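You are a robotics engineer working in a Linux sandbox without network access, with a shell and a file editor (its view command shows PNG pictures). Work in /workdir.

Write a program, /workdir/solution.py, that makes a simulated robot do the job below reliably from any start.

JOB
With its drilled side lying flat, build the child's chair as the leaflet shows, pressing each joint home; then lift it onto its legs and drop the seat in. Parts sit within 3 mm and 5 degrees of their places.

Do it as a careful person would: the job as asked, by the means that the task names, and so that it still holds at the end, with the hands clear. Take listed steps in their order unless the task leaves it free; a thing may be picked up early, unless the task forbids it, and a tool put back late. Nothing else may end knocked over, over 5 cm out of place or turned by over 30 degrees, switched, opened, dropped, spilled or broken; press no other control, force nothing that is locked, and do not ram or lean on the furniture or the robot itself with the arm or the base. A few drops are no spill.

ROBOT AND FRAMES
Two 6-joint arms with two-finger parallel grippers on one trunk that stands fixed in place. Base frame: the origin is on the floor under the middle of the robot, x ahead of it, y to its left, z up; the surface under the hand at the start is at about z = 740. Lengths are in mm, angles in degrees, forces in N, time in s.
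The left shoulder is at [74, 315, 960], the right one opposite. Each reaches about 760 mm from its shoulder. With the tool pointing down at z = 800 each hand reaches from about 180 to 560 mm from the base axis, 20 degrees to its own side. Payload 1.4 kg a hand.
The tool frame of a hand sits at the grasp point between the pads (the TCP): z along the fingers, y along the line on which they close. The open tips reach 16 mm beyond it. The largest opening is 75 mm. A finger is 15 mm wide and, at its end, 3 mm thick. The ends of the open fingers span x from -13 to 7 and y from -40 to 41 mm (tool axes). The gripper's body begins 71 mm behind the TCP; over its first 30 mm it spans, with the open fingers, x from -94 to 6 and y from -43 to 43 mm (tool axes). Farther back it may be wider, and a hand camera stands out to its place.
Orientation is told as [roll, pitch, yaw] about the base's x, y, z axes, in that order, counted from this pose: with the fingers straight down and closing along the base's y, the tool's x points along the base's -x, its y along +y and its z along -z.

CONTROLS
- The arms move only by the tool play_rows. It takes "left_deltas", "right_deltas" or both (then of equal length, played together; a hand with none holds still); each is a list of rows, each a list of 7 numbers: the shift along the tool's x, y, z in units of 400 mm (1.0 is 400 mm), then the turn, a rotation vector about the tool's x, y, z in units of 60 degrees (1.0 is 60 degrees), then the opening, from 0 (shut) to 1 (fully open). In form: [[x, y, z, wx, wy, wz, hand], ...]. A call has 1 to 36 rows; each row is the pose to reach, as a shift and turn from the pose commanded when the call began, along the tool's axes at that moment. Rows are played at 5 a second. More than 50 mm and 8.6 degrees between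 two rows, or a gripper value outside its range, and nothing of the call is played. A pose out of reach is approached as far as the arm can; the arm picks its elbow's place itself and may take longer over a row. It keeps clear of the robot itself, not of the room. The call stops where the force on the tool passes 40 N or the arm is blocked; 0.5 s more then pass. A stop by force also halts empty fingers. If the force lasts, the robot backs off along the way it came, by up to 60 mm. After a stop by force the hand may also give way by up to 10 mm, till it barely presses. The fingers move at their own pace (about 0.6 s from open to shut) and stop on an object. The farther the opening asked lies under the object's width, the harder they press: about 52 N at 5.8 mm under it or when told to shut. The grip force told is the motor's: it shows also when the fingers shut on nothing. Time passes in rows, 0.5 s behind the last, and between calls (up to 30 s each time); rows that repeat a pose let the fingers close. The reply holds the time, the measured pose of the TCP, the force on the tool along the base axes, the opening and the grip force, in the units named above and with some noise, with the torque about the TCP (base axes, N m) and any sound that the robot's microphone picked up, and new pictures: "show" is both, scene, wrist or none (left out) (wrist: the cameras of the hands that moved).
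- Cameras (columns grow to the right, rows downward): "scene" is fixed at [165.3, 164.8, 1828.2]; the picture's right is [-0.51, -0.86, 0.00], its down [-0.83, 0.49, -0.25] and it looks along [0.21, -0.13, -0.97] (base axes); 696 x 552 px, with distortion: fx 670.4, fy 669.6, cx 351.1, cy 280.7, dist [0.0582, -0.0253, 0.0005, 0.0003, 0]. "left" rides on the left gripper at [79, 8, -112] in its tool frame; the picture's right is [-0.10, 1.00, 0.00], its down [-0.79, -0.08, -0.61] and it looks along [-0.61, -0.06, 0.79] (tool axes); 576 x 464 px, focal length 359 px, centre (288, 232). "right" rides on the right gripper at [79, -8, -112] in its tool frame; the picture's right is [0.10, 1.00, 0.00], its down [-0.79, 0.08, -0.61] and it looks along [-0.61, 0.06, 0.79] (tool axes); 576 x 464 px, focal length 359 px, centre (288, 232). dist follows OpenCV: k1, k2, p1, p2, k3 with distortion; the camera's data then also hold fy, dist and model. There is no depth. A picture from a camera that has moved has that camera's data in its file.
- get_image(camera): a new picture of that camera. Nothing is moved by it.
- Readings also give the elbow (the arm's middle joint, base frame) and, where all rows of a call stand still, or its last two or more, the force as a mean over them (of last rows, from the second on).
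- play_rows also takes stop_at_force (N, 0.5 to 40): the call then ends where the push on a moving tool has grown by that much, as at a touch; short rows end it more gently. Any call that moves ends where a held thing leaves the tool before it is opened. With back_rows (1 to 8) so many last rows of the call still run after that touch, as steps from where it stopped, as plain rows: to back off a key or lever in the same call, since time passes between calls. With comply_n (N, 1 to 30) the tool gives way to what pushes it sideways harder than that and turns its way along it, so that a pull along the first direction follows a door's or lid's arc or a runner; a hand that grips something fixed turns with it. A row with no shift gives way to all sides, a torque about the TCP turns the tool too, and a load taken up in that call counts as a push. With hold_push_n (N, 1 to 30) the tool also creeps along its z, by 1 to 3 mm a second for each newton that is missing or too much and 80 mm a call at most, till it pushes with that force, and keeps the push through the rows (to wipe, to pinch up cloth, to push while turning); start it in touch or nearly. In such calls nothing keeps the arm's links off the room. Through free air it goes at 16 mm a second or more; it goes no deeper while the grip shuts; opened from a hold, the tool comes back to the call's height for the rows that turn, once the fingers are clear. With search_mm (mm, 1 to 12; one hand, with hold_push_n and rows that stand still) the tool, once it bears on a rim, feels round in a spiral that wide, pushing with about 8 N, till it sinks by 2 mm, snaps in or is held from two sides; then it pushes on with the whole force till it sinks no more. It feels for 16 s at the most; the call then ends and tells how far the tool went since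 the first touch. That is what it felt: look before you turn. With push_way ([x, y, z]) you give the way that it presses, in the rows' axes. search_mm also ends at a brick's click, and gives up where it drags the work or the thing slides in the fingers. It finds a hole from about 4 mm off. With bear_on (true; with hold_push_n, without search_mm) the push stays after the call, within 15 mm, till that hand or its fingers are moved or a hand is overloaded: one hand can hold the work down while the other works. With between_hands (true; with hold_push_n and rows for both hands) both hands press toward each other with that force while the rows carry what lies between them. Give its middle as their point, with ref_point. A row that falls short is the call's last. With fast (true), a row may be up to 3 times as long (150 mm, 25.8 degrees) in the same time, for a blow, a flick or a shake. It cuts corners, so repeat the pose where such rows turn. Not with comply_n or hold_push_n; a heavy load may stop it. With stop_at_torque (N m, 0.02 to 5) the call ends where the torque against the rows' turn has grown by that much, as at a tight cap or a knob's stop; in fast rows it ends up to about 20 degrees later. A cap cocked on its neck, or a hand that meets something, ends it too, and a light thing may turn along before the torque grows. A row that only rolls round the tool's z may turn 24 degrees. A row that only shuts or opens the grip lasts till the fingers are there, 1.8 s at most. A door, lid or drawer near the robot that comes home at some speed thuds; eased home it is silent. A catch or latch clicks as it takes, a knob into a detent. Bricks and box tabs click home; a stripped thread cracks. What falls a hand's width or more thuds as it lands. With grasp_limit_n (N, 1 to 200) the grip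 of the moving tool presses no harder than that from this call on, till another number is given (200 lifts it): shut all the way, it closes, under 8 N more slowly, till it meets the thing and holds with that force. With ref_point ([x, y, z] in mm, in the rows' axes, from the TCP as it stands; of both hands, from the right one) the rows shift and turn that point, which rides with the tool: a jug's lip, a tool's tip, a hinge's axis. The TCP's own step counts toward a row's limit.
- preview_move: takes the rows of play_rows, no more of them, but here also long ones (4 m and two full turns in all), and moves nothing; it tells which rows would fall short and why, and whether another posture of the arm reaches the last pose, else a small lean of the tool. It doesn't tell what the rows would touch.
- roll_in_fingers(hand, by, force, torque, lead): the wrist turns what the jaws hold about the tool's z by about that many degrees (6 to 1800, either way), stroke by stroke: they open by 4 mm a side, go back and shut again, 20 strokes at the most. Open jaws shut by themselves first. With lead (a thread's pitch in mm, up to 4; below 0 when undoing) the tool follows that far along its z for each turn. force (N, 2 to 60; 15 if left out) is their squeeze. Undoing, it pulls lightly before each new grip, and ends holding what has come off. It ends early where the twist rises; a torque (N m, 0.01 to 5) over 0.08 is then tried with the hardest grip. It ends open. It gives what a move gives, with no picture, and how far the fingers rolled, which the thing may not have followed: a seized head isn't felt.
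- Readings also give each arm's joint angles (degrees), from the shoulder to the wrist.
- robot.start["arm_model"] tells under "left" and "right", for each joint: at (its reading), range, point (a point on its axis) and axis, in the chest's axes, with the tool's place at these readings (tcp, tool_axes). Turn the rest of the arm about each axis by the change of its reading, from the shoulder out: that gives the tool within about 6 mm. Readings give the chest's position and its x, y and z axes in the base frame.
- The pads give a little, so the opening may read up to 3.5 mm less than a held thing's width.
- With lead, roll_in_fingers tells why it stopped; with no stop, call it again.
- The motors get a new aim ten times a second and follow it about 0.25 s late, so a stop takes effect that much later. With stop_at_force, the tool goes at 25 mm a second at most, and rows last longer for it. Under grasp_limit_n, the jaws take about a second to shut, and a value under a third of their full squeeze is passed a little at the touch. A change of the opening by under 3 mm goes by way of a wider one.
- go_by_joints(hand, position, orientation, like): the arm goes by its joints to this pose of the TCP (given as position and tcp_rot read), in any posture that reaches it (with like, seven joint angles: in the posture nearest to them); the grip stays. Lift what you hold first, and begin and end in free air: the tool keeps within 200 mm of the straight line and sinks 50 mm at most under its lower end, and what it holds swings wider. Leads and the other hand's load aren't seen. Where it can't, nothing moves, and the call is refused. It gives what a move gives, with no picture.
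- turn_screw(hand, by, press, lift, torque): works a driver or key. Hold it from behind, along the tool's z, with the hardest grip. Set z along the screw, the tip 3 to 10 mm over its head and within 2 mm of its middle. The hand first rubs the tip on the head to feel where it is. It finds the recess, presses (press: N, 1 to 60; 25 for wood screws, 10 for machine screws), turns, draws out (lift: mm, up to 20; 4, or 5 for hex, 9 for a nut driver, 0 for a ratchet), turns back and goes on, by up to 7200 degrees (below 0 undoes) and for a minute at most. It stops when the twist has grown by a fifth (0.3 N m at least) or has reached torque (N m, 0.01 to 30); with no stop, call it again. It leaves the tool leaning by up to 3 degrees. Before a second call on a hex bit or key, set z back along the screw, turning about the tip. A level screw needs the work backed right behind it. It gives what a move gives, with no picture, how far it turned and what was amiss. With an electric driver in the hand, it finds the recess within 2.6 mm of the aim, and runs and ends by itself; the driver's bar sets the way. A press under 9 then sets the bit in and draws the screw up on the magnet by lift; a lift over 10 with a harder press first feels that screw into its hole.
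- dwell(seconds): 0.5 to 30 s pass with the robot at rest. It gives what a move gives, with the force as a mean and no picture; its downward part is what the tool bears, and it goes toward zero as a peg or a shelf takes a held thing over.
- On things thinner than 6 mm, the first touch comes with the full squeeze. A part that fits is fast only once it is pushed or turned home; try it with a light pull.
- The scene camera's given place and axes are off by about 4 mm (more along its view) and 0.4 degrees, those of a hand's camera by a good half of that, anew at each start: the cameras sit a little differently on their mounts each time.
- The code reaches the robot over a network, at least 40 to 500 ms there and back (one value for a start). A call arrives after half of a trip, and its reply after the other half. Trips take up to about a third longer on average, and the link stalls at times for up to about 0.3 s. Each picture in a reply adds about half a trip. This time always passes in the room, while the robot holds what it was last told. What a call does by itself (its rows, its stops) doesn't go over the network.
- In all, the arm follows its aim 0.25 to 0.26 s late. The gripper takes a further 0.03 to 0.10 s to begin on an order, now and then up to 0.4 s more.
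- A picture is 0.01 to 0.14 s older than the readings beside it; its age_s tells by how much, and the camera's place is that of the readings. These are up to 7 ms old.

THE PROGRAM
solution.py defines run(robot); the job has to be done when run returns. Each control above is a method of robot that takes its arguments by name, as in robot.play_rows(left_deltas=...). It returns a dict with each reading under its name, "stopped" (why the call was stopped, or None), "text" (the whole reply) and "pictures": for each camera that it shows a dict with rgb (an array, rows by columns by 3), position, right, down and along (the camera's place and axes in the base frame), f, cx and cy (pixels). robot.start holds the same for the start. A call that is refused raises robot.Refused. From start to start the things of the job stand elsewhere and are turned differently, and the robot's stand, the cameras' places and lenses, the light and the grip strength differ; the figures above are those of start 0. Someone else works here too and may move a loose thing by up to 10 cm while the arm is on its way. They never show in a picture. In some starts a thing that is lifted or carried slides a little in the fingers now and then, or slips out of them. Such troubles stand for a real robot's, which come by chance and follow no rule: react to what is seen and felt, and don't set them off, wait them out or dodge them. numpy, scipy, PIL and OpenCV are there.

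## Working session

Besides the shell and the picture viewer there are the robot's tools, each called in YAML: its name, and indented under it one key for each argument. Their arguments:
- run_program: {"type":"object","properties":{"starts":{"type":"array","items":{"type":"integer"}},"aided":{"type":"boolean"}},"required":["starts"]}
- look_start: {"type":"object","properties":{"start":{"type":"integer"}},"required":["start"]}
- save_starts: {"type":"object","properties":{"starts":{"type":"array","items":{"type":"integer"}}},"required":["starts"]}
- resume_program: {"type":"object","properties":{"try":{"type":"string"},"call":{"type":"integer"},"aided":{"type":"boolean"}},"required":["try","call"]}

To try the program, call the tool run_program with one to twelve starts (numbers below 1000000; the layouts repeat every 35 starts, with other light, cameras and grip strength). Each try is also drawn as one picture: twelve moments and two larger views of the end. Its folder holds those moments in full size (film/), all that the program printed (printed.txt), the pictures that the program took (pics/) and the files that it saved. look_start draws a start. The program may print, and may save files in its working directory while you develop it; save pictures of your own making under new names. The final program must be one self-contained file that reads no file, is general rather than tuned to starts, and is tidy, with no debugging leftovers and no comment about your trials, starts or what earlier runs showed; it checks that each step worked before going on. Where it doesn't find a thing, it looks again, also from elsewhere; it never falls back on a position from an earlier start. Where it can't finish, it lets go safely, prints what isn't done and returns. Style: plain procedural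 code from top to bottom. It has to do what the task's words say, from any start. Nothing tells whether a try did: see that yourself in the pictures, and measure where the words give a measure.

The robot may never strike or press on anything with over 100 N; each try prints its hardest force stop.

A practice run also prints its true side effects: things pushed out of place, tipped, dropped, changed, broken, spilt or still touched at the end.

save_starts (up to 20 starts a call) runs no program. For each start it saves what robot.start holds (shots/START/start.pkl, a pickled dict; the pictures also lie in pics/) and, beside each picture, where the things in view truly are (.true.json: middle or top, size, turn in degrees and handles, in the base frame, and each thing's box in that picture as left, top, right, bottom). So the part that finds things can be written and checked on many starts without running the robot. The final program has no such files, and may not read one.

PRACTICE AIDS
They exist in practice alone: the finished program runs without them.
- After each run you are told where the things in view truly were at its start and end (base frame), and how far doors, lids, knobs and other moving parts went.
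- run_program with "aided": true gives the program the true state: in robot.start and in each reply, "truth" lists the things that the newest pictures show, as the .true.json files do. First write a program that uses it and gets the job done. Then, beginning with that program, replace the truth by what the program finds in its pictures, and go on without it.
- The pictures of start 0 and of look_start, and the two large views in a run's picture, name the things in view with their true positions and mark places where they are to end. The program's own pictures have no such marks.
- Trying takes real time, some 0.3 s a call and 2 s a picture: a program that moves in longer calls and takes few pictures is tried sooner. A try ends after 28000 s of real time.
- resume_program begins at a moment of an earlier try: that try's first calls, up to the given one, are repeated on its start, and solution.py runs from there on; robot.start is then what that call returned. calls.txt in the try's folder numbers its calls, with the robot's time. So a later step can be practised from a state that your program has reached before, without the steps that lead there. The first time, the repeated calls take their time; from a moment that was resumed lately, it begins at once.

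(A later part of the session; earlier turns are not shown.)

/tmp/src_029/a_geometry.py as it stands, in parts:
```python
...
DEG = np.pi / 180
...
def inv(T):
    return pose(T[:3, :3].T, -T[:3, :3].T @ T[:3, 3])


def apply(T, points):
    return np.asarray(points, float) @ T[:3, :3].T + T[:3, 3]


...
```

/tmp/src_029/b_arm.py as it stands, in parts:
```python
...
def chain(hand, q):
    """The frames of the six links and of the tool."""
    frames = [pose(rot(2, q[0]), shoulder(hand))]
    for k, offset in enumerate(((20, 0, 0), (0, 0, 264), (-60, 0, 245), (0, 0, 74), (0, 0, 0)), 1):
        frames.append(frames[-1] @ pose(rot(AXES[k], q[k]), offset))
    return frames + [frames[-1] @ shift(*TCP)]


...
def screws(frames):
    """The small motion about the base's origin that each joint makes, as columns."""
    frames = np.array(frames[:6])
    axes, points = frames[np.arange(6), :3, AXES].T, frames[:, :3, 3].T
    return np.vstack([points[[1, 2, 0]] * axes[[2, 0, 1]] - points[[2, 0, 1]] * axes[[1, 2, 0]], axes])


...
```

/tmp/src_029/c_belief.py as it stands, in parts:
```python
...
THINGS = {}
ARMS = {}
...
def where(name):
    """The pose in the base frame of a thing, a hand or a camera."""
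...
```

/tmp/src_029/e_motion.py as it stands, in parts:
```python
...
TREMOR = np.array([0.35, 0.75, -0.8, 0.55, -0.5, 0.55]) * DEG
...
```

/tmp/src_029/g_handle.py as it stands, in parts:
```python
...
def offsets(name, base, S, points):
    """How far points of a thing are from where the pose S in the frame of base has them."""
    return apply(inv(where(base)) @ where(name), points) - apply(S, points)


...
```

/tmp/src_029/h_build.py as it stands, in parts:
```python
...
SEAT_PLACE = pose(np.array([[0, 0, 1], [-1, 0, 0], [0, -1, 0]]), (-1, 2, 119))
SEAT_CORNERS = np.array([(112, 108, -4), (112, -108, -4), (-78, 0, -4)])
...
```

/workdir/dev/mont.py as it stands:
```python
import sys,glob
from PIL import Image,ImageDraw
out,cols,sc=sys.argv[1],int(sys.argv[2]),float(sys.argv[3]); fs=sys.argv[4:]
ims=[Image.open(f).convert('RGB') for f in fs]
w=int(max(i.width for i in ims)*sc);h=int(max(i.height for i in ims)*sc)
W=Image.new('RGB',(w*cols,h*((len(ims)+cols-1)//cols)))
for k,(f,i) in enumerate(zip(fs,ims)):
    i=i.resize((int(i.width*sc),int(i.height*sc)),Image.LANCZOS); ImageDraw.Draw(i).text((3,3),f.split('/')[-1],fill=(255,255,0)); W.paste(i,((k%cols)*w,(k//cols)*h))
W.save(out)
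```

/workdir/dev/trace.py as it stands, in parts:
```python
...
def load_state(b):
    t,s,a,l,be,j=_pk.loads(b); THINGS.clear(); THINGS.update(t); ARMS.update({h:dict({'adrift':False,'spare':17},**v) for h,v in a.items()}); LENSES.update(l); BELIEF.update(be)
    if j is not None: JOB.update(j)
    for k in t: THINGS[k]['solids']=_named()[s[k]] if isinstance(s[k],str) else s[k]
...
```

```bash
cd /workdir && grep -v -E " ease |cand" runs/029_start73/notes.txt | sed -n '/STEP stand_up/,$p' | cut -c1-260
```

```text
[1625s c449] STEP stand_up ()
[1625s c449] way? plan left 0.53 [ 0.   -0.53 -0.85] [-28. -34. 238.] [-62.01  66.42  62.27 -37.68 -71.34  85.31] [-45.88  30.5   56.5   68.33  21.94  37.05]
[1625s c449] hops 5 1369 [(0.2, 0.4, 1.4)] None
[1625s c449] plan lower left 0.53 17 [ 0.   -0.53 -0.85] [-28. -34. 238.] [-62.  72.  61. -42. -71.  85.] [-46.  28.  69.  58.  22.  37.]
[1665s c451]   view 218 left 4 
[1669s c452]   view 219 left 6 
[1669s c452] doubt [0.17 0.28 0.31]
[1674s c454] grasped lower 35.6 |lower T[385, -25, 749] y-90 t0 d[-6.1 -6.7  0.1]
[1678s c455]   view 220 left 6 lower:1.00
[1678s c455] lifted |lower T[386, -29, 789] y-90 t1 d[-6.1 -6.4  0.5] [ 350.47  -65.54 1027.47] [-1.6  1.5 -9.1] (array([ 62.33,  18.82, 100.63]), np.float64(9.217781856))
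[1700s c458]   view 221 left 6 lower:0.31
[1700s c458] SLID lower [np.float64(0.75)]
[1700s c458]   view 222 left 6 lower:0.31
[1700s c458] hover [44.46 -1.33 -0.58 -0.22  1.19  0.77] |lower T[644, 51, 982] y-49 t89 d[-4.2 -9.3  2.5]
[1710s c460] down [ 4.11 -2.17  0.1  -0.12 -0.15 -0.01] |lower T[644, 51, 940] y-49 t90 d[ -4.2 -10.4   4.1]
[1718s c463]   view 223 left 6 
[1718s c463] chair [548.24 -35.51 940.04] 130.0
[1718s c463] CHECKPOINT chair set down
[1718s c463] CHECKPOINT stand_up
[1718s c463] STEP drop_seat_in ()
[1718s c463] plan seat right 1.67 17 [ 0.7   0.72 -0.07] [-103.   -70.    -4.5] [ -28.   56.  116.  -57.  -72. -108.] [ 62.  34. 117. -55.  67. -73.] [ 66.  35. 114. -51.  71. -71.]
[1740s c466]   view 224 right 9 tray:0.43
[1743s c467]   view 225 right 9 tray:0.60
[1743s c467] doubt [0.58 2.81 0.25]
[1743s c468]   view 226 scene 9 
[1743s c468] doubt2 [0.42 0.69 0.2 ]
[1751s c471] grasped seat 8.8 |seat T[676, -330, 801] y-89 t3 d[-9.1 -9.6  8. ]
[1756s c472]   view 227 right 6 seat:0.97
[1756s c472] lifted |seat T[676, -332, 860] y-90 t5 d[-7.5 -9.8 12.6] [ 564.68 -410.82  878.29] [ 2.7 -0.3 -4.4] (array([  6.34,   1.47, 104.07]), np.float64(3.1324968))
[1776s c475]   view 228 right 6 seat:0.93 tray:0.68
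[1782s c476]   view 229 left 5 seat:0.99
[1786s c477]   view 230 right 6 seat:0.97 rail 2:0.68
[1786s c478]   view 231 left 6 seat:0.94
[1786s c478] look [-2.94  4.75 -3.17 -1.38  1.8  -3.46] [0.43 0.33 0.27] |seat T[519, 9, 950] y-133 t1 d[-5.8 -8.2 13.1] |lower T[643, 51, 940] y-49 t90 d[-4.2 -8.9  0.1]
[1790s c479]   view 232 right 6 seat:0.98 rail 2:0.68
[1790s c480]   view 233 left 5 seat:0.59
[1790s c480] SLID seat [np.float64(1.0)]
[1790s c480]   view 234 left 6 seat:1.00
[1790s c480] look [ 1.52  0.08 -0.36 -0.01 -0.06 -0.38] [0.84 0.36 0.76] |seat T[519, 5, 955] y-134 t0 d[-4.9 -7.6 11. ] |lower T[643, 51, 940] y-49 t90 d[-4.2 -8.9  0.2]
[1790s c480] CHECKPOINT seat lined up
[1802s c484]   view 235 left 6 seat:0.96
[1802s c484]   view 236 right 6 seat:0.91 rail 2:0.69
[1802s c484] threaded True [22.38 28.95 -6.09 24.68 21.04 -6.25 23.79 24.87  0.79] |seat T[539, -6, 950] y-137 t1 d[-5.8 -7.7 12.9] |lower T[644, 50, 940] y-49 t90 d[-4.2 -8.6  0.2]
[1812s c487]   view 237 left 5 seat:0.97
[1816s c488]   view 238 right 6 seat:0.93
[1816s c489]   view 239 left 5 seat:0.86
[1816s c489] look [ 0.57 -1.57  1.16 -0.01  0.02  1.02] [0.45 0.34 0.27] |seat T[528, 11, 954] y-145 t0 d[-5.6 -8.2 11.8] |lower T[644, 50, 940] y-49 t90 d[-4.8 -8.5  0.3]
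[1820s c490]   view 240 right 6 seat:0.89
[1820s c491]   view 241 left 5 seat:0.89
[1820s c491] look [-0.75 -0.22  0.01 -1.2  -0.17  0.01] [0.4  0.3  0.23] |seat T[527, 11, 952] y-144 t0 d[-4.8 -7.5 12.4] |lower T[644, 50, 940] y-49 t90 d[-4.7 -8.6  0.4]
[1820s c491] CHECKPOINT seat lined up
[1831s c495]   view 242 left 6 seat:0.99
[1831s c495]   view 243 right 6 seat:0.82 tray:0.69 rail 2:0.69
[1831s c495] threaded True [ 22.9   30.29 -15.14  24.44  15.72 -15.63  23.6   22.58  -2.57] |seat T[545, -3, 951] y-136 t1 d[-6.2 -8.6 12. ] |lower T[644, 50, 940] y-49 t90 d[-4.3 -8.9  0.4]
[1843s c498]   view 244 left 5 seat:0.94
[1846s c499]   view 245 right 6 seat:0.96 rail 2:0.69
[1846s c500]   view 246 left 5 seat:0.93
[1846s c500] look [-0.65 -1.23 -0.89  1.49  0.51 -0.76] [0.38 0.36 0.24] |seat T[521, 6, 953] y-135 t1 d[-4.6 -7.9 11.9] |lower T[644, 50, 940] y-49 t90 d[-3.9 -8.6  0.5]
[1846s c500] CHECKPOINT seat lined up
[1858s c504]   view 247 left 6 seat:0.96
[1858s c504]   view 248 right 6 seat:1.00
[1858s c504] threaded True [ 22.27  29.29 -11.41  23.95  17.35 -11.75  22.77  23.03  -1.07] |seat T[543, -5, 950] y-137 t1 d[-5.7 -8.2 12.4] |lower T[645, 49, 940] y-49 t90 d[-4.6 -8.4  0.5]
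[1866s c506] SETBACK drop_seat_in () the seat does not go in
[1866s c506] CHECKPOINT setback
[1882s c509]    >> stopped in row 36 (right hand): the arm was blocked; the commanded pose is now the measured one
[1893s c512]   view 249 right 6 seat:0.98
[1893s c512] hover [-4.92 -2.38 42.33 -0.45 -0.27  1.06] |seat T[676, -334, 848] y-85 t10 d[-4.2 -7.7 11.8]
[1900s c514] down [ 0.76 -1.68  1.76 -0.57 -0.56 -0.17] |seat T[675, -333, 807] y-87 t10 d[-4.7 -8.1 11.8]
[1908s c517]   view 250 right 9 seat:0.13 tray:0.25
[1908s c517] SETBACK drop_seat_in () seat is not where it was
[1908s c517] CHECKPOINT setback
[1908s c517] REVIEW ['seat']
[1917s c519]   view 251 scene 9 seat:0.58
[1924s c520]   view 252 right 0 
[1931s c521]   view 253 right 1 
[1931s c521] found again seat True [ 656.53 -343.42  817.25] [ 656.5  -345.79  808.99] |seat T[661, -338, 797] y-89 t0 d[-4.5 -7.8 12. ]
[1931s c521] SETBACK drop_seat_in () no arm can take the seat to the chair
[1931s c521] CHECKPOINT setback
[1931s c521] REVIEW []
[1936s c523]   view 254 scene 9 upper:0.69
[1936s c523] SETBACK drop_seat_in () no arm can take the seat to the chair
[1936s c523] CHECKPOINT setback
[1936s c523] REVIEW []
[1936s c524]   view 255 scene 9 
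[1936s c524] SETBACK drop_seat_in () no arm can take the seat to the chair
[1936s c524] CHECKPOINT setback
[1936s c524] REVIEW []
[1936s c525]   view 256 scene 9 
[1936s c525] SETBACK drop_seat_in () no arm can take the seat to the chair
[1936s c525] CHECKPOINT setback
[1936s c525] wall 2863.98 cpu 286.43 rss 287
[1936s c525] CHECKPOINT end
```

```bash
cd /workdir && grep -E " ease " runs/029_start73/notes.txt | tail -24 | cut -c1-220; cat src/b_arm.py
```

```text
[1750s c470] ease right [-0.19  0.09 -1.29] [ 0.11  0.15 -0.01  0.02  0.1  -0.06] bias [-0.02 -0.26  0.21  0.07 -0.   -0.23] F [ 1.1 -0.3 -2.5]
[1786s c477] ease right [-1.2   2.63 -0.23] [ 0.14 -0.26  0.12  0.86 -0.51  0.48] bias [-0.11 -0.08  0.13 -0.53  0.35 -0.57] F [ 0.  -0.5 -3.7]
[1790s c479] ease right [-0.53  0.42  1.17] [ 0.   -0.13  0.05 -0.03 -0.03 -0.18] bias [-0.11  0.02  0.09 -0.51  0.37 -0.44] F [ 1.5  3.3 -4.3]
[1795s c481] ease right [-0.11  0.49  0.14] [-0.06  0.06  0.06 -0.17 -0.14 -0.04] bias [-0.11  0.02  0.09 -0.51  0.37 -0.44] F [-1.2 -1.1 -1.9]
[1798s c482] ease right [ 0.88 -0.37 -0.98] [-0.05  0.4  -0.18 -0.31  0.12 -0.16] bias [-0.11  0.02  0.09 -0.51  0.37 -0.44] F [ 0.   0.3 -3.4]
[1802s c483] ease right [-0.93  3.52 -0.12] [ 0.17 -0.12  0.39 -0.13 -1.11 -0.19] bias [-0.11  0.02  0.09 -0.51  0.37 -0.44] F [-2.5 -4.7 -0.1]
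[1807s c485] ease right [ 0.61 -2.43 -3.67] [-0.08  0.15  0.41  0.33 -0.05  0.76] bias [-0.11  0.02  0.09 -0.51  0.37 -0.44] F [ 1.8  0.8 -4.6]
[1809s c486] ease right [ 1.4  -1.05 -0.48] [-0.13 -0.01  0.11  0.06 -0.23  0.22] bias [-0.11  0.02  0.09 -0.51  0.37 -0.44] F [ 0.7  2.5 -4.2]
[1816s c488] ease right [-0.43  0.14  0.66] [-0.02 -0.04 -0.06  0.06  0.16  0.23] bias [-0.1   0.05  0.13 -0.55  0.26 -0.6 ] F [ 1.   0.5 -3.1]
[1820s c490] ease right [ 0.14  0.22 -0.57] [-0.02  0.22 -0.05 -0.53 -0.05 -0.15] bias [-0.08 -0.1   0.17 -0.18  0.29 -0.5 ] F [ 1.3  2.4 -3.9]
[1824s c492] ease right [ 0.77 -0.45  0.05] [-0.21 -0.01  0.24 -0.25 -0.33 -0.56] bias [-0.08 -0.1   0.17 -0.18  0.29 -0.5 ] F [ 0.1  0.  -3.5]
[1827s c493] ease right [ 0.31  0.41 -0.24] [-0.1  -0.06  0.09  0.41 -0.28 -0.08] bias [-0.08 -0.1   0.17 -0.18  0.29 -0.5 ] F [-0.8 -3.3 -2.2]
[1831s c494] ease right [-0.5  -0.31 -0.08] [-0.05 -0.18  0.2   0.44 -0.02 -0.02] bias [-0.08 -0.1   0.17 -0.18  0.29 -0.5 ] F [-1.  -1.5 -3.7]
[1836s c496] ease right [-0.01 -0.34 -0.17] [ 0.04  0.03  0.05  0.2   0.05 -0.22] bias [-0.08 -0.1   0.17 -0.18  0.29 -0.5 ] F [ 0.8  1.1 -2.7]
[1839s c497] ease right [ 0.64 -0.39 -0.94] [-0.03  0.04 -0.    0.59 -0.06  0.03] bias [-0.08 -0.1   0.17 -0.18  0.29 -0.5 ] F [ 1.4  1.8 -3.3]
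[1846s c499] ease right [ 0.49 -0.17  0.14] [-0.15  0.04  0.09 -0.13 -0.22 -0.63] bias [ 0.03 -0.13  0.1  -0.09  0.45 -0.06] F [-0.1  1.  -3. ]
[1851s c501] ease right [-0.05  0.46 -0.37] [-0.05 -0.    0.01  0.3  -0.12  0.15] bias [ 0.03 -0.13  0.1  -0.09  0.45 -0.06] F [-1.1 -1.8 -1.2]
[1854s c502] ease right [ 0.25 -0.46 -2.28] [0.02 0.19 0.03 0.41 0.02 0.38] bias [ 0.03 -0.13  0.1  -0.09  0.45 -0.06] F [ 0.4 -0.8 -2.8]
[1858s c503] ease right [-1.1   1.51 -1.23] [ 0.14 -0.03  0.2   0.41 -0.3   0.27] bias [ 0.03 -0.13  0.1  -0.09  0.45 -0.06] F [ 0.9  2.6 -5.2]
[1864s c505] ease right [ 0.38  0.01 -1.21] [ 0.03  0.21  0.01 -0.04 -0.13 -0.04] bias [ 0.03 -0.13  0.1  -0.09  0.45 -0.06] F [ 1.9  3.4 -5.7]
[1866s c506] ease right [-0.51 -1.   -2.25] [0.09 0.05 0.23 0.64 0.12 0.42] bias [ 0.03 -0.13  0.1  -0.09  0.45 -0.06] F [ 0.  -4.4 -1.5]
[1897s c513] ease right [-0.85 -2.31  0.84] [-0.08 -0.35  0.41 -0.15  0.62 -0.09] bias [ 0.08  0.11 -0.18  0.02  0.02  0.01] F [ 1.5 -0.1 -7.1]
[1900s c514] ease right [ 0.9  -1.37  1.3 ] [-0.01  0.03 -0.21 -0.13  0.11 -0.54] bias [ 0.08  0.11 -0.18  0.02  0.02  0.01] F [ 0.8  1.3 -4.7]
[1904s c515] ease right [-1.05 -0.42 -1.98] [-0.02 -0.12  0.25  0.44  0.3   0.29] bias [-0.02 -0.26  0.21  0.07 -0.   -0.23] F [ 3.7 -0.4 -5.1]
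# ---------------------------------------------------------------- the arms

SIDE = {"left": 1, "right": -1}
PARTNER = {"left": "right", "right": "left"}
AXES = (2, 1, 1, 1, 0, 2)
LOW = np.array([-148, -88, 22, -88, -88, -118]) * DEG
HIGH = np.array([148, 118, 175, 88, 88, 118]) * DEG
STIFFNESS = np.array([80, 80, 80, 10, 10, 10]) * 1000.0
MOST_GIVE = np.array([9.5, 9.5, 9.5, 11.8, 11.8, 11.8]) * DEG
MOST_LAG = np.array([70, 14.5 * DEG])
TCP = np.array([44, 0, 166.3])
MASSES = ((1, 1.3, (0, 0, 132)), (2, 0.9, (-55, 0, 122)), (3, 0.45, (-30, 0, 55)),
          (4, 0.35, (0, 0, 10)), (5, 0.6, (10, 0, 75)))
LINKS = {1: [box(36, 36, (0, 230)), box(45, 48, (215, 305))],
         2: [box((-95, -25), 36, (-30, 280))],
         3: [box((-72, 32), 34, (-32, 42)), box((-102, 32), 32, (42, 106))],
         6: [box((-76, -12), 32, (-196, -101)), box((-94, 6), 48, (-101, -69)), box((-16, 100), 14, (-132, -114)),
             box((70, 104), 24, (-138, -104))]}
FINGERS = {s: [solid([(x, s * y, z) for x, z, thick in ((7, 16, 2.5), (-4, 16, 2.5), (7, -15, 7.5), (-30, -15, 7.5))
                      for y in (0, thick)], OTHER),
               solid([(x, s * y, z) for x, z, thick in ((7, -15, 7.5), (-30, -15, 7.5), (7, -53, 24), (-66, -53, 24),
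                                                        (7, -69, 24), (-80, -69, 24)) for y in (0, thick)], OTHER)]
           for s in (-1, 1)}
FINGERS[-1].append(box((-10, 8), (0, 38), (-76, -63)))
TRUNK = [box((-80, 160), 450, (795, 872)), box((-90, 14), 55, (872, 1700))]


def shoulder(hand):
    return np.array([60.0, 300 * SIDE[hand], 960])


def fingers(T, gap):
    return [(T @ shift(0, s * gap / 2, 0), FINGERS[s]) for s in (-1, 1)]


def chain(hand, q):
    """The frames of the six links and of the tool."""
    frames = [pose(rot(2, q[0]), shoulder(hand))]
    for k, offset in enumerate(((20, 0, 0), (0, 0, 264), (-60, 0, 245), (0, 0, 74), (0, 0, 0)), 1):
        frames.append(frames[-1] @ pose(rot(AXES[k], q[k]), offset))
    return frames + [frames[-1] @ shift(*TCP)]


def forward(hand, q):
    return chain(hand, q)[6]


def inverse(hand, T):
    """Joint angles for a tool pose; a pose too far away gives a stretched elbow."""
    w = T[:3, 3] - T[:3, :3] @ TCP - shoulder(hand)
    swing = np.arctan2(w[1], w[0])
    M = rot(2, -swing) @ T[:3, :3]
    pitch = np.arctan2(M[0, 2], M[2, 2]) % (2 * np.pi)
    r, h = np.hypot(w[0], w[1]) - 20 - 74 * np.sin(pitch), w[2] - 74 * np.cos(pitch)
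    fore = np.hypot(60, 245)
    bend = np.arccos(np.clip((r * r + h * h - 264 ** 2 - fore ** 2) / (2 * 264 * fore), -1, 1))
    upper = np.arctan2(r, h) - np.arctan2(fore * np.sin(bend), 264 + fore * np.cos(bend))
    elbow = bend + np.arctan2(60, 245)
    return np.array([swing, upper, elbow, pitch - upper - elbow,
                     -np.arcsin(np.clip(M[1, 2], -1, 1)), np.arctan2(M[1, 0], M[1, 1])])


def leeway(q):
    """How far the joint nearest to its end is from it."""
    return min((q - LOW).min(), (HIGH - q).min())


def screws(frames):
    """The small motion about the base's origin that each joint makes, as columns."""
    frames = np.array(frames[:6])
    axes, points = frames[np.arange(6), :3, AXES].T, frames[:, :3, 3].T
    return np.vstack([points[[1, 2, 0]] * axes[[2, 0, 1]] - points[[2, 0, 1]] * axes[[1, 2, 0]], axes])


def torques(frames, point, force):
    return screws(frames).T @ np.r_[force, np.cross(point, force)]


def error_terms(hand, q, slack):
    """The true joint angles are the readings plus these terms times an arm's unknowns:
    offset, sag, backlash, scale error and a remainder that changes from move to move."""
    frames = chain(hand, q)
    motions, weight = screws(frames), np.zeros(6)
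    for k, kg, centre in MASSES:
        x, y, _ = apply(frames[k], centre)
        weight[:k + 1] += kg * 0.00981 * np.dot((-1, -y, x), motions[2:5, :k + 1])
    return np.tile(np.eye(6), 5) * np.concatenate([np.ones(6), weight, np.clip(slack + weight / 0.05, -1, 1), q, np.ones(6)])


def camera_mount(hand):
    s = SIDE[hand]
    axes = [[-0.0975 * s, 0.9952, 0], [-0.7869, -0.0771 * s, -0.6123], [-0.6094, -0.0597 * s, 0.7906]]
    return pose(Rotation.from_matrix(np.transpose(axes)).as_matrix(), (79.1, 7.8 * s, -111.5))


def tool_pose(point, yaw, lean, roll=0.0):
    """Lean 0 points the fingers down, a quarter turn points them level along yaw."""
    return pose(rot(2, yaw) @ rot(1, np.pi - lean) @ rot(2, roll), point)


def bearing(hand, point):
    d = point - shoulder(hand)
    return np.arctan2(d[1], d[0])
```

```bash
cd /workdir && R=runs/029_start73; python3 dev/mont.py v/m.png 2 0.8 $R/v241_left.jpg $R/v242_left.jpg $R/v240_right.jpg $R/v243_right.jpg
```

```text
(no output)
```

View /workdir/v/m.png

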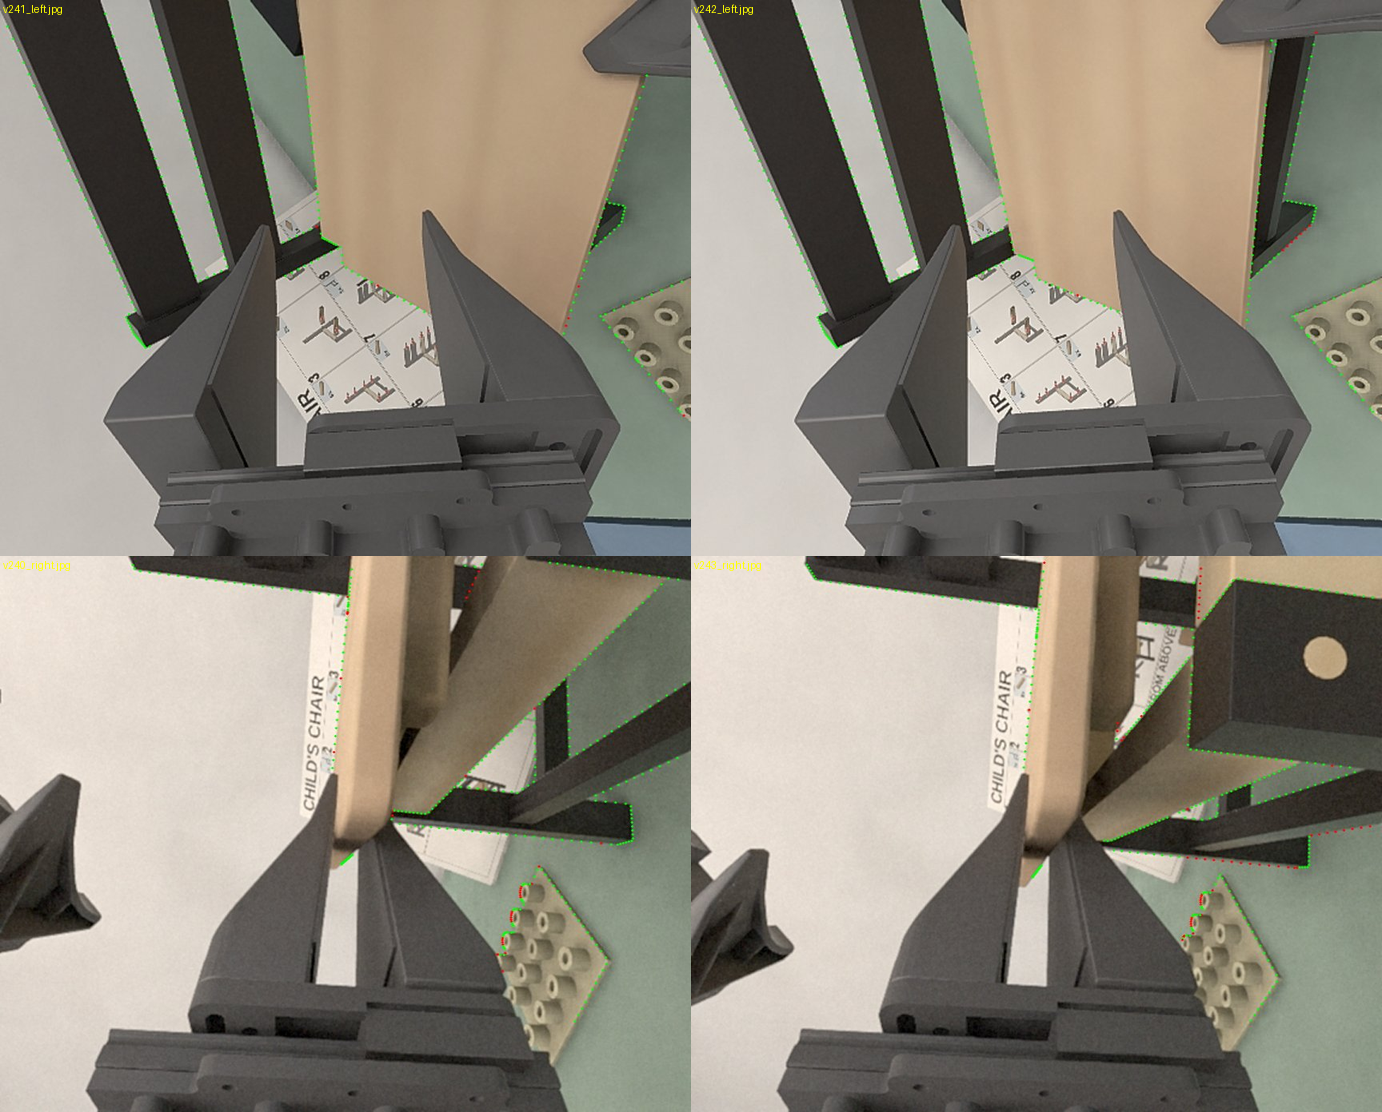

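```bash
cd /workdir && cat dev/pic.py dev/off.py; ls runs/029_start73/state*|tail -12; cat > /tmp/q.py <<'E'
exec(open('/workdir/dev/off.py').read())
import glob
for f in sorted(glob.glob('/workdir/runs/029_start73/state*.pkl'))[-10:-5]:
    load_state(open(f,'rb').read())
    G=inv(where('seat'))@where('right')
    print(f[-8:],G[:3,3].round(1),G[:3,2].round(3),round(np.arctan2(G[1,2],G[0,2])/DEG,1),G[:3,0].round(2), offsets("seat", "lower", SEAT_PLACE, SEAT_CORNERS).ravel().round(1), ARMS['right']['gap'])
st,log=pickle.load(open('/workdir/runs/029_start73/log.pkl','rb'))
for i in range(470,507): print(i+1,log[i][0],log[i][2].get('right_finger_gap'),log[i][2].get('right_grip_force'),log[i][2].get('right_ft_torque'),[(t['centre'],t['yaw']) for t in log[i][2].get('truth',[]) or [] if 'drop-in' in t['name'] or 'left side' in t['name']])
E
python3 /tmp/q.py
```

```text
exec(open('/workdir/dev/off.py').read())
import json
os.makedirs('/tmp/t5',exist_ok=True); os.chdir('/tmp/t5')
def pic(R,f):
    p=json.load(open(f'/workdir/runs/{R}/pics/{f}.json')); p['rgb']=cv2.imread(f'/workdir/runs/{R}/pics/{f}.png')[...,::-1]; return make_view(f.split('_')[1],p)
def state(R,n,c=None):
    load_state(open(f'/workdir/runs/{R}/state{n:04d}.pkl','rb').read())
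    if c: take_readings(pickle.load(open(f'/workdir/runs/{R}/log.pkl','rb'))[1][c-1][2])
import os; os.environ["OMP_NUM_THREADS"]=os.environ["OPENBLAS_NUM_THREADS"]="1"
import glob,pickle,sys,time
exec(''.join(open(f).read() for f in sorted(glob.glob('/workdir/src/[a-y]_*.py')))+open('/workdir/dev/trace.py').read())
def fresh():
    THINGS.clear(); ARMS.clear(); LENSES.clear(); BELIEF.update(mean=np.zeros(0),cov=np.zeros((0,0)))
runs/029_start73/state0416.pkl
runs/029_start73/state0449.pkl
runs/029_start73/state0463.pkl
runs/029_start73/state0480.pkl
runs/029_start73/state0491.pkl
runs/029_start73/state0500.pkl
runs/029_start73/state0506.pkl
runs/029_start73/state0517.pkl
runs/029_start73/state0521.pkl
runs/029_start73/state0523.pkl
runs/029_start73/state0524.pkl
runs/029_start73/state0525.pkl
0463.pkl [-480.1 -170.6  358. ] [ 0.38 -0.6  -0.7 ] -57.3 [-0.37  0.6  -0.71] [-130.1 -191.2   58.7 -130.2 -354.5  -16.  -130.  -338.5  165. ] 0.0
0480.pkl [-103.2  -70.2   -4.7] [0.7  0.71 0.01] 45.6 [ 0.71 -0.7   0.01] [27.5 54.9 -4.5 26.  35.9 -5.4 26.8 44.7 11.7] 8.8
0491.pkl [-102.9  -69.4   -4.6] [0.7  0.71 0.01] 45.5 [ 0.71 -0.7   0.01] [ 25.3  35.8   5.   24.8  54.7   4.2  25.1  44.5 -12. ] 8.8
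0500.pkl [-101.6  -70.4   -4.5] [0.74 0.67 0.01] 41.9 [ 0.67 -0.74  0.01] [25.4 53.6 -5.1 27.5 36.5 -5.8 24.8 44.5  9.6] 8.8
0506.pkl [-101.8  -72.3   -4.6] [0.77 0.64 0.01] 39.4 [ 0.63 -0.77  0.01] [22.8 47.2  1.5 24.7 47.7  1.5 23.2 47.4  1.1] 8.8
471 play_rows 8.8 54.6 [0.23, -0.4, -0.06] [([643.0, 51.0, 940.0], -49.0), ([676.0, -330.0, 801.0], -89.0)]
472 play_rows 8.8 55.1 [-0.22, 0.34, -0.03] [([643.0, 51.0, 940.0], -49.0), ([676.0, -332.0, 860.0], -90.0)]
473 play_rows 8.8 54.9 [0.13, 0.36, 0.09] [([643.0, 51.0, 940.0], -49.0), ([659.0, -354.0, 1146.0], -158.0)]
474 play_rows 8.8 55.2 [0.06, 0.38, 0.05] [([643.0, 51.0, 940.0], -49.0), ([513.0, 22.0, 977.0], -140.0)]
475 play_rows 8.8 55.2 [0.01, 0.4, 0.03] [([643.0, 51.0, 940.0], -49.0), ([513.0, 22.0, 977.0], -140.0)]
476 play_rows 8.8 54.5 [0.07, 0.38, 0.03] [([643.0, 51.0, 940.0], -49.0), ([512.0, 22.0, 976.0], -140.0)]
477 play_rows 8.8 55.0 [0.08, 0.37, 0.11] [([643.0, 51.0, 940.0], -49.0), ([519.0, 9.0, 950.0], -133.0)]
478 get_image None None None [([643.0, 51.0, 940.0], -49.0), ([519.0, 9.0, 950.0], -133.0)]
479 play_rows 8.8 55.2 [0.02, 0.38, 0.04] [([643.0, 51.0, 940.0], -49.0), ([519.0, 5.0, 953.0], -134.0)]
480 get_image None None None [([643.0, 51.0, 940.0], -49.0), ([519.0, 5.0, 955.0], -134.0)]
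481 play_rows 8.8 55.1 [-0.02, 0.41, 0.1] [([643.0, 51.0, 940.0], -49.0), ([531.0, -8.0, 951.0], -134.0)]
482 play_rows 8.8 54.5 [0.05, 0.35, 0.08] [([643.0, 51.0, 940.0], -49.0), ([526.0, -14.0, 950.0], -134.0)]
483 play_rows 8.8 54.4 [0.02, 0.49, 0.24] [([644.0, 50.0, 940.0], -49.0), ([539.0, -6.0, 950.0], -137.0)]
484 get_image None None None [([644.0, 50.0, 940.0], -49.0), ([539.0, -6.0, 950.0], -137.0)]
485 play_rows 8.8 55.0 [0.1, 0.37, 0.06] [([644.0, 50.0, 940.0], -49.0), ([530.0, -2.0, 948.0], -140.0)]
486 play_rows 8.8 55.3 [0.04, 0.43, 0.05] [([644.0, 50.0, 940.0], -49.0), ([523.0, 8.0, 951.0], -140.0)]
487 play_rows 8.8 54.3 [0.07, 0.34, -0.01] [([644.0, 50.0, 940.0], -49.0), ([523.0, 8.0, 951.0], -140.0)]
488 play_rows 8.8 54.6 [0.07, 0.39, 0.06] [([644.0, 50.0, 940.0], -49.0), ([528.0, 11.0, 954.0], -145.0)]
489 get_image None None None [([644.0, 50.0, 940.0], -49.0), ([528.0, 11.0, 954.0], -145.0)]
490 play_rows 8.8 55.2 [0.12, 0.41, 0.0] [([644.0, 50.0, 940.0], -49.0), ([527.0, 11.0, 952.0], -144.0)]
491 get_image None None None [([644.0, 50.0, 940.0], -49.0), ([527.0, 11.0, 952.0], -144.0)]
492 play_rows 8.8 55.3 [0.05, 0.36, 0.03] [([644.0, 50.0, 940.0], -49.0), ([542.0, 6.0, 952.0], -141.0)]
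493 play_rows 8.8 54.9 [0.15, 0.32, 0.08] [([644.0, 50.0, 940.0], -49.0), ([548.0, 11.0, 951.0], -141.0)]
494 play_rows 8.8 54.7 [0.1, 0.35, 0.07] [([644.0, 50.0, 940.0], -49.0), ([545.0, -3.0, 951.0], -136.0)]
495 get_image None None None [([644.0, 50.0, 940.0], -49.0), ([545.0, -3.0, 951.0], -136.0)]
496 play_rows 8.8 55.4 [0.01, 0.39, 0.05] [([644.0, 50.0, 940.0], -49.0), ([527.0, 4.0, 953.0], -140.0)]
497 play_rows 8.8 55.3 [0.05, 0.33, 0.02] [([644.0, 50.0, 940.0], -49.0), ([522.0, 10.0, 952.0], -140.0)]
498 play_rows 8.8 54.7 [0.03, 0.41, -0.01] [([644.0, 50.0, 940.0], -49.0), ([522.0, 10.0, 952.0], -140.0)]
499 play_rows 8.8 55.5 [0.02, 0.38, 0.01] [([644.0, 50.0, 940.0], -49.0), ([521.0, 6.0, 953.0], -135.0)]
500 get_image None None None [([644.0, 50.0, 940.0], -49.0), ([521.0, 6.0, 953.0], -135.0)]
501 play_rows 8.8 54.9 [0.0, 0.44, 0.06] [([644.0, 50.0, 940.0], -49.0), ([532.0, -8.0, 952.0], -134.0)]
502 play_rows 8.8 55.6 [-0.02, 0.39, 0.09] [([644.0, 50.0, 940.0], -49.0), ([527.0, -14.0, 949.0], -134.0)]
503 play_rows 8.8 54.8 [0.01, 0.37, 0.07] [([645.0, 49.0, 940.0], -49.0), ([543.0, -5.0, 950.0], -137.0)]
504 get_image None None None [([645.0, 49.0, 940.0], -49.0), ([543.0, -5.0, 950.0], -137.0)]
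505 play_rows 8.8 54.5 [0.03, 0.4, 0.0] [([645.0, 49.0, 940.0], -50.0), ([529.0, 2.0, 952.0], -140.0)]
506 play_rows 8.8 55.0 [0.03, 0.39, 0.04] [([645.0, 49.0, 940.0], -50.0), ([522.0, 8.0, 951.0], -140.0)]
507 play_rows 8.8 55.4 [0.11, 0.35, 0.06] [([645.0, 49.0, 940.0], -50.0), ([522.0, 7.0, 981.0], -140.0)]
```

```bash
cd /workdir && cat > /tmp/q.py <<'E'
exec(open('/workdir/dev/off.py').read())
import glob,re
for d in sorted(glob.glob('/workdir/runs/02[6-9]_*')):
    txt=open(d+'/notes.txt').read()
    m=re.search(r'c(\d+)\] CHECKPOINT seat lined up',txt)
    if not m: continue
    load_state(open(f'{d}/state{int(m[1]):04d}.pkl','rb').read())
    h=THINGS['seat']['parent']; q=ARMS[h]['q']; S=screws(chain(h,q))
    P=apply(where('seat'),SEAT_CORNERS[:2]); z=where('lower')[:3,2]
    M=np.array([(S[:3]+np.cross(S[3:].T,p).T)*TREMOR*1.3 for p in P])
    lat=z@M[0]
    best=min(itertools.product((1,-1),repeat=6),key=lambda s:np.linalg.norm(M@s,axis=1).max()+2*abs(lat@s))
    print(d[-12:],h[0],(q/DEG).round(),lat.round(1),round(lat.sum(),1),(where('lower')[:3,:3].T@M[0].sum(1)).round(1),(where('lower')[:3,:3].T@M[0]@best).round(1),[re.sub(r' +',' ',x) for x in re.findall(r'threaded \w+ (\[[^\]]*\])',txt)][0])
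E
python3 /tmp/q.py
```

```text
/026_start36 r [ 84.  39. 116. -65.  77.  92.] [-4.4  0.1 -3.6  0.2 -4.5 -0.2] -12.5 [ -4.2   3.7 -12.5] [-0.3  1.3 -3.3] [20.6 17.51 -1.13 22.27 17.74 -1.13 21.99 17.62 -1.33]
/026_start37 r [ 77.  33. 129. -74.  62. -91.] [-4.4 -0.  -3.5  0.  -4.4 -0.1] -12.4 [ -5.    1.6 -12.4] [ 1.   0.5 -3.5] [26.54 16.9 0.15 25.11 16.27 0.14 25.64 16.59 0.7 ]
/026_start39 r [ 85.  31. 133. -78.  68.  92.] [-4.  -0.  -3.8  0.1 -4.3 -0.3] -12.4 [ -4.    4.6 -12.4] [ 0.6  0.6 -3.3] [22.08 16.34 2.31 23.23 16.15 2.3 23.74 16.24 2.47]
/026_start40 r [ 77.  45. 105. -62.  65.  94.] [-3.9  0.  -3.3  0.1 -4.4 -0.2] -11.7 [ -5.4   6.6 -11.7] [ 0.3  2.  -2.7] [19.95 17.06 -1.15 20.93 17.46 -1.15 21.81 17.25 -1.51]
/026_start41 r [ 65.  61.  72. -47.  51.  91.] [-3.3 -0.  -2.3  0.  -3.7 -0.2] -9.5 [-7.  10.  -9.5] [ 0.6  2.6 -1.8] [25.19 18.34 1.4 24.84 17.92 1.4 25.48 18.13 1.76]
/026_start44 r [ 72.  55.  83. -49.  64.  89.] [-2.9 -0.  -2.7  0.1 -3.8 -0.1] -9.4 [-6.   9.3 -9.4] [-0.   3.  -1.8] [19.97 19.69 1.44 21.27 18.94 1.43 21.19 19.32 2.09]
/026_start46 r [ 77.  40. 117. -64.  64. -87.] [-4.4 -0.  -3.2 -0.  -4.2  0.2] -11.6 [ -5.5   1.9 -11.6] [ 2.   1.1 -3.3] [22.88 15.7 -1.98 24.05 16.89 -1.98 24.36 16.29 -3.03]
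/026_start50 r [ 67.  36. 124. -69.  70. -88.] [-1.7 -0.  -3.6  0.  -4.   0. ] -9.3 [-5.2  9.5 -9.3] [ 0.7  3.4 -1.4] [24.4 18.72 -0.04 23.03 16.72 -0.05 24.72 17.71 1.72]
/026_start55 r [ 78.  49.  96. -56.  64.  93.] [-3.9  0.  -3.1  0.1 -4.4 -0.2] -11.5 [ -5.8   7.1 -11.5] [ 0.3  2.3 -2.5] [19.9 17.75 -1.88 20.78 17.74 -1.88 21.34 17.74 -1.88]
/027_start80 r [ 64.  47. 100. -55.  59.  94.] [-2.9 -0.  -3.2  0.1 -3.7  0.1] -9.7 [-6.2  8.7 -9.7] [ 0.9  2.6 -2.5] [26.54 17.7 1.67 26.11 17.58 1.67 26.16 17.64 1.78]
/027_start82 r [ 74.  47.  98. -58.  66.  88.] [-5.3  0.  -2.8  0.2 -4.7 -0.3] -13.0 [ -5.2   3.4 -13. ] [-0.3  4.7  1.9] [20.62 15.45 -1.09 21.93 15.74 -1.09 21.99 15.59 -1.35]
/027_start84 r [ 74.  36. 122. -67.  61.  95.] [-4.5  0.  -3.4  0.1 -4.2 -0.1] -12.0 [ -4.9   4.2 -12. ] [ 0.9  0.3 -3.7] [20.81 17.58 1.14 21.3 17.12 1.14 21.99 17.35 1.54]
/027_start86 l [ 43.  36. 125. -71.  78. -90.] [-4.8  0.1 -3.1  0.1 -4.1 -0.1] -12.0 [ -3.9  -1.1 -12. ] [0.3 5.  2.4] [21.1 17.69 -1.41 22.5 17.77 -1.41 23.01 17.73 -1.49]
/027_start88 r [ 70.  46. 104. -58.  66. -90.] [-1.1  0.  -3.   0.  -3.8  0.1] -7.8 [-6.3 10.1 -7.8] [ 0.6  3.8 -0.4] [24.09 17.96 1.57 25.16 17.67 1.57 24.02 17.81 1.82]
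/027_start89 l [ 37.  31. 138. -78.  67. -92.] [-4.5  0.  -3.3  0.  -4.   0. ] -11.7 [ -4.4  -0.2 -11.7] [ 0.7 -0.4 -3.7] [22.63 15.95 0.2 23.38 13.66 0.19 23.92 14.79 2.2 ]
/027_start91 l [ 56.  29. 140. -75.  80. -89.] [-3.9  0.  -3.9  0.  -4.1  0.1] -11.8 [ -3.8   0.4 -11.8] [ 0.1  0.9 -3.7] [25.65 17.32 -2.89 25.68 16.72 -2.89 25.03 17.02 -2.36]
/027_start92 r [ 78.  54.  87. -54.  62.  86.] [-2.1 -0.1 -2.8  0.  -3.7 -0.2] -8.8 [-6.2 10.2 -8.8] [ 0.2  3.2 -1.1] [24.75 17.85 0.41 24.06 17.31 0.41 24.59 17.58 0.89]
/027_start93 r [ 72.  63.  69. -44.  44. -90.] [-2.2  0.  -2.2  0.  -3.8 -0.2] -8.3 [-8.4 10.6 -8.3] [ 1.6  3.4 -0.4] [21.83 19.03 0.25 26.81 17. 0.18 19.71 17.95 2.1 ]
/027_start94 r [ 74.  33. 131. -72.  59. -88.] [-4.1 -0.  -3.6 -0.  -4.1  0.1] -11.7 [ -5.3   2.9 -11.7] [ 2.9  0.6 -3.5] [24.54 16.67 2.12 24.07 16.54 2.12 24.61 16.6 2.23]
/028_start60 r [ 76.  62.  69. -45.  55. -89.] [-2.5 -0.1 -2.1  0.1 -4.1 -0.3] -9.1 [-7.2 10.1 -9.1] [ 0.5  3.4 -0.3] [23.72 20.02 0.46 23.84 18.7 0.45 23.57 19.36 1.62]
/028_start61 r [ 69.  53.  87. -48.  57.  89.] [-3.5 -0.1 -2.7  0.  -3.8  0.1] -10.0 [ -6.5   8.4 -10. ] [ 0.7  2.5 -2.6] [22.24 28.65 -9.47 22.97 20.71 -9.62 22.77 24.55 -2.56]
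/028_start62 r [ 67.  41. 116. -64.  38.  91.] [-5.1 -0.  -2.7 -0.  -4.2  0.1] -11.9 [ -6.5   3.9 -11.9] [-2.   4.2  1.9] [20.78 17.48 -1.65 22.87 17.92 -1.66 22.41 17.7 -2.06]
/028_start63 r [ 69.  60.  72. -49.  28. -88.] [-3.5 -0.  -2.3  0.1 -3.9 -0.6] -10.3 [ -9.2  10.1 -10.3] [ 2.9  2.3 -1.5] [19.09 28.4 -8.51 19.8 21.5 -8.62 21.07 24.85 -2.5 ]
/028_start64 r [ 74.  60.  73. -43.  53.  92.] [-2.6 -0.  -2.4  0.1 -3.5 -0. ] -8.5 [-7.1  9.8 -8.5] [ 0.7  3.2 -1.6] [22.48 17.89 1.73 22.64 18.63 1.73 22.63 18.26 1.08]
/028_start67 r [ 70.  62.  70. -44.  53.  94.] [-3.4  0.  -2.3  0.1 -3.8 -0.2] -9.6 [-7.   9.3 -9.6] [ 0.5  2.8 -1.7] [27.37 14.77 2.79 26.84 15.49 2.79 26.79 15.13 2.15]
/028_start68 r [ 79.  62.  69. -45.  68.  91.] [-3.1  0.  -2.3  0.1 -4.  -0.3] -9.5 [-5.9  9.3 -9.5] [-0.7  3.2 -1.2] [18.68 18.85 0.32 20.49 17.38 0.31 20.06 18.11 1.6 ]
/028_start69 r [ 69.  46. 102. -55.  67.  91.] [-2.5 -0.  -3.3  0.  -3.7  0.1] -9.3 [-5.6  8.7 -9.3] [ 0.2  2.9 -2.3] [25. 16.77 2.43 24.13 16.96 2.43 24.5 16.86 2.27]
029_start101 r [ 75.  36. 124. -68.  58.  91.] [-3.1 -0.1 -3.8  0.  -3.8  0.1] -10.6 [ -5.6   7.5 -10.6] [ 1.5  1.7 -3.2] [24.3 17.89 2.19 24.56 18.38 2.19 24.27 18.13 1.76]
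/029_start70 r [ 65.  40. 116. -69.  22.  92.] [-5.8 -0.  -2.1  0.  -4.3 -0.4] -12.5 [ -7.    2.9 -12.5] [-2.8  4.4  0.3] [21.19 17.01 -0.68 22.2 18.01 -0.68 22.86 17.5 -1.57]
/029_start71 r [ 74.  42. 110. -65.  58.  90.] [-3.2 -0.  -3.5  0.1 -3.9 -0.2] -10.8 [ -5.7   8.1 -10.8] [ 0.9  1.9 -2.7] [25.32 16.61 1.24 25.87 16.67 1.24 25.82 16.64 1.18]
/029_start72 r [ 68.  43. 109. -65.  31.  89.] [-5.7 -0.  -2.3  0.  -4.3 -0.3] -12.6 [ -6.8   3.5 -12.6] [-2.3  4.4  0.7] [24.64 16.93 -1.75 24.43 17.28 -1.75 24.95 17.1 -2.05]
/029_start73 r [ 68.  37. 121. -74.  68. -88.] [-1.4 -0.  -3.3  0.  -4.  -0.3] -9.0 [-5.  10.6 -9. ] [ 0.3  3.3 -0.5] [22.38 28.95 -6.09 24.68 21.04 -6.25 23.79 24.87 0.79]
/029_start74 r [ 74.  40. 115. -70.  57.  92.] [-3.4  0.  -3.6  0.1 -4.  -0.4] -11.3 [ -5.5   7.9 -11.3] [ 1.1  1.4 -2.8] [23.2 19.61 2.37 23.22 18.98 2.37 23.83 19.29 2.92]
/029_start75 r [ 73.  41. 113. -67.  59.  94.] [-3.2  0.  -3.6  0.  -3.8 -0.1] -10.7 [ -5.5   8.  -10.7] [ 0.9  1.8 -2.9] [22.75 18.37 -0.33 23.12 17.28 -0.33 23.07 17.82 0.62]
/029_start76 r [ 68.  67.  60. -40.  58.  91.] [-3.3 -0.1 -1.8  0.  -3.8 -0.2] -9.2 [-6.8  9.5 -9.2] [-0.1  3.2 -1.2] [30.83 19.13 0.73 27.77 17.95 0.7 29.34 18.54 1.75]
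/029_start99 r [ 72.  38. 120. -66.  69. -87.] [-4.3  0.  -3.5  0.1 -4.3  0. ] -11.9 [ -5.    2.1 -11.9] [ 0.4  1.3 -3.6] [24.71 17.67 -2.55 24.78 18.13 -2.55 24.41 17.9 -2.95]
```

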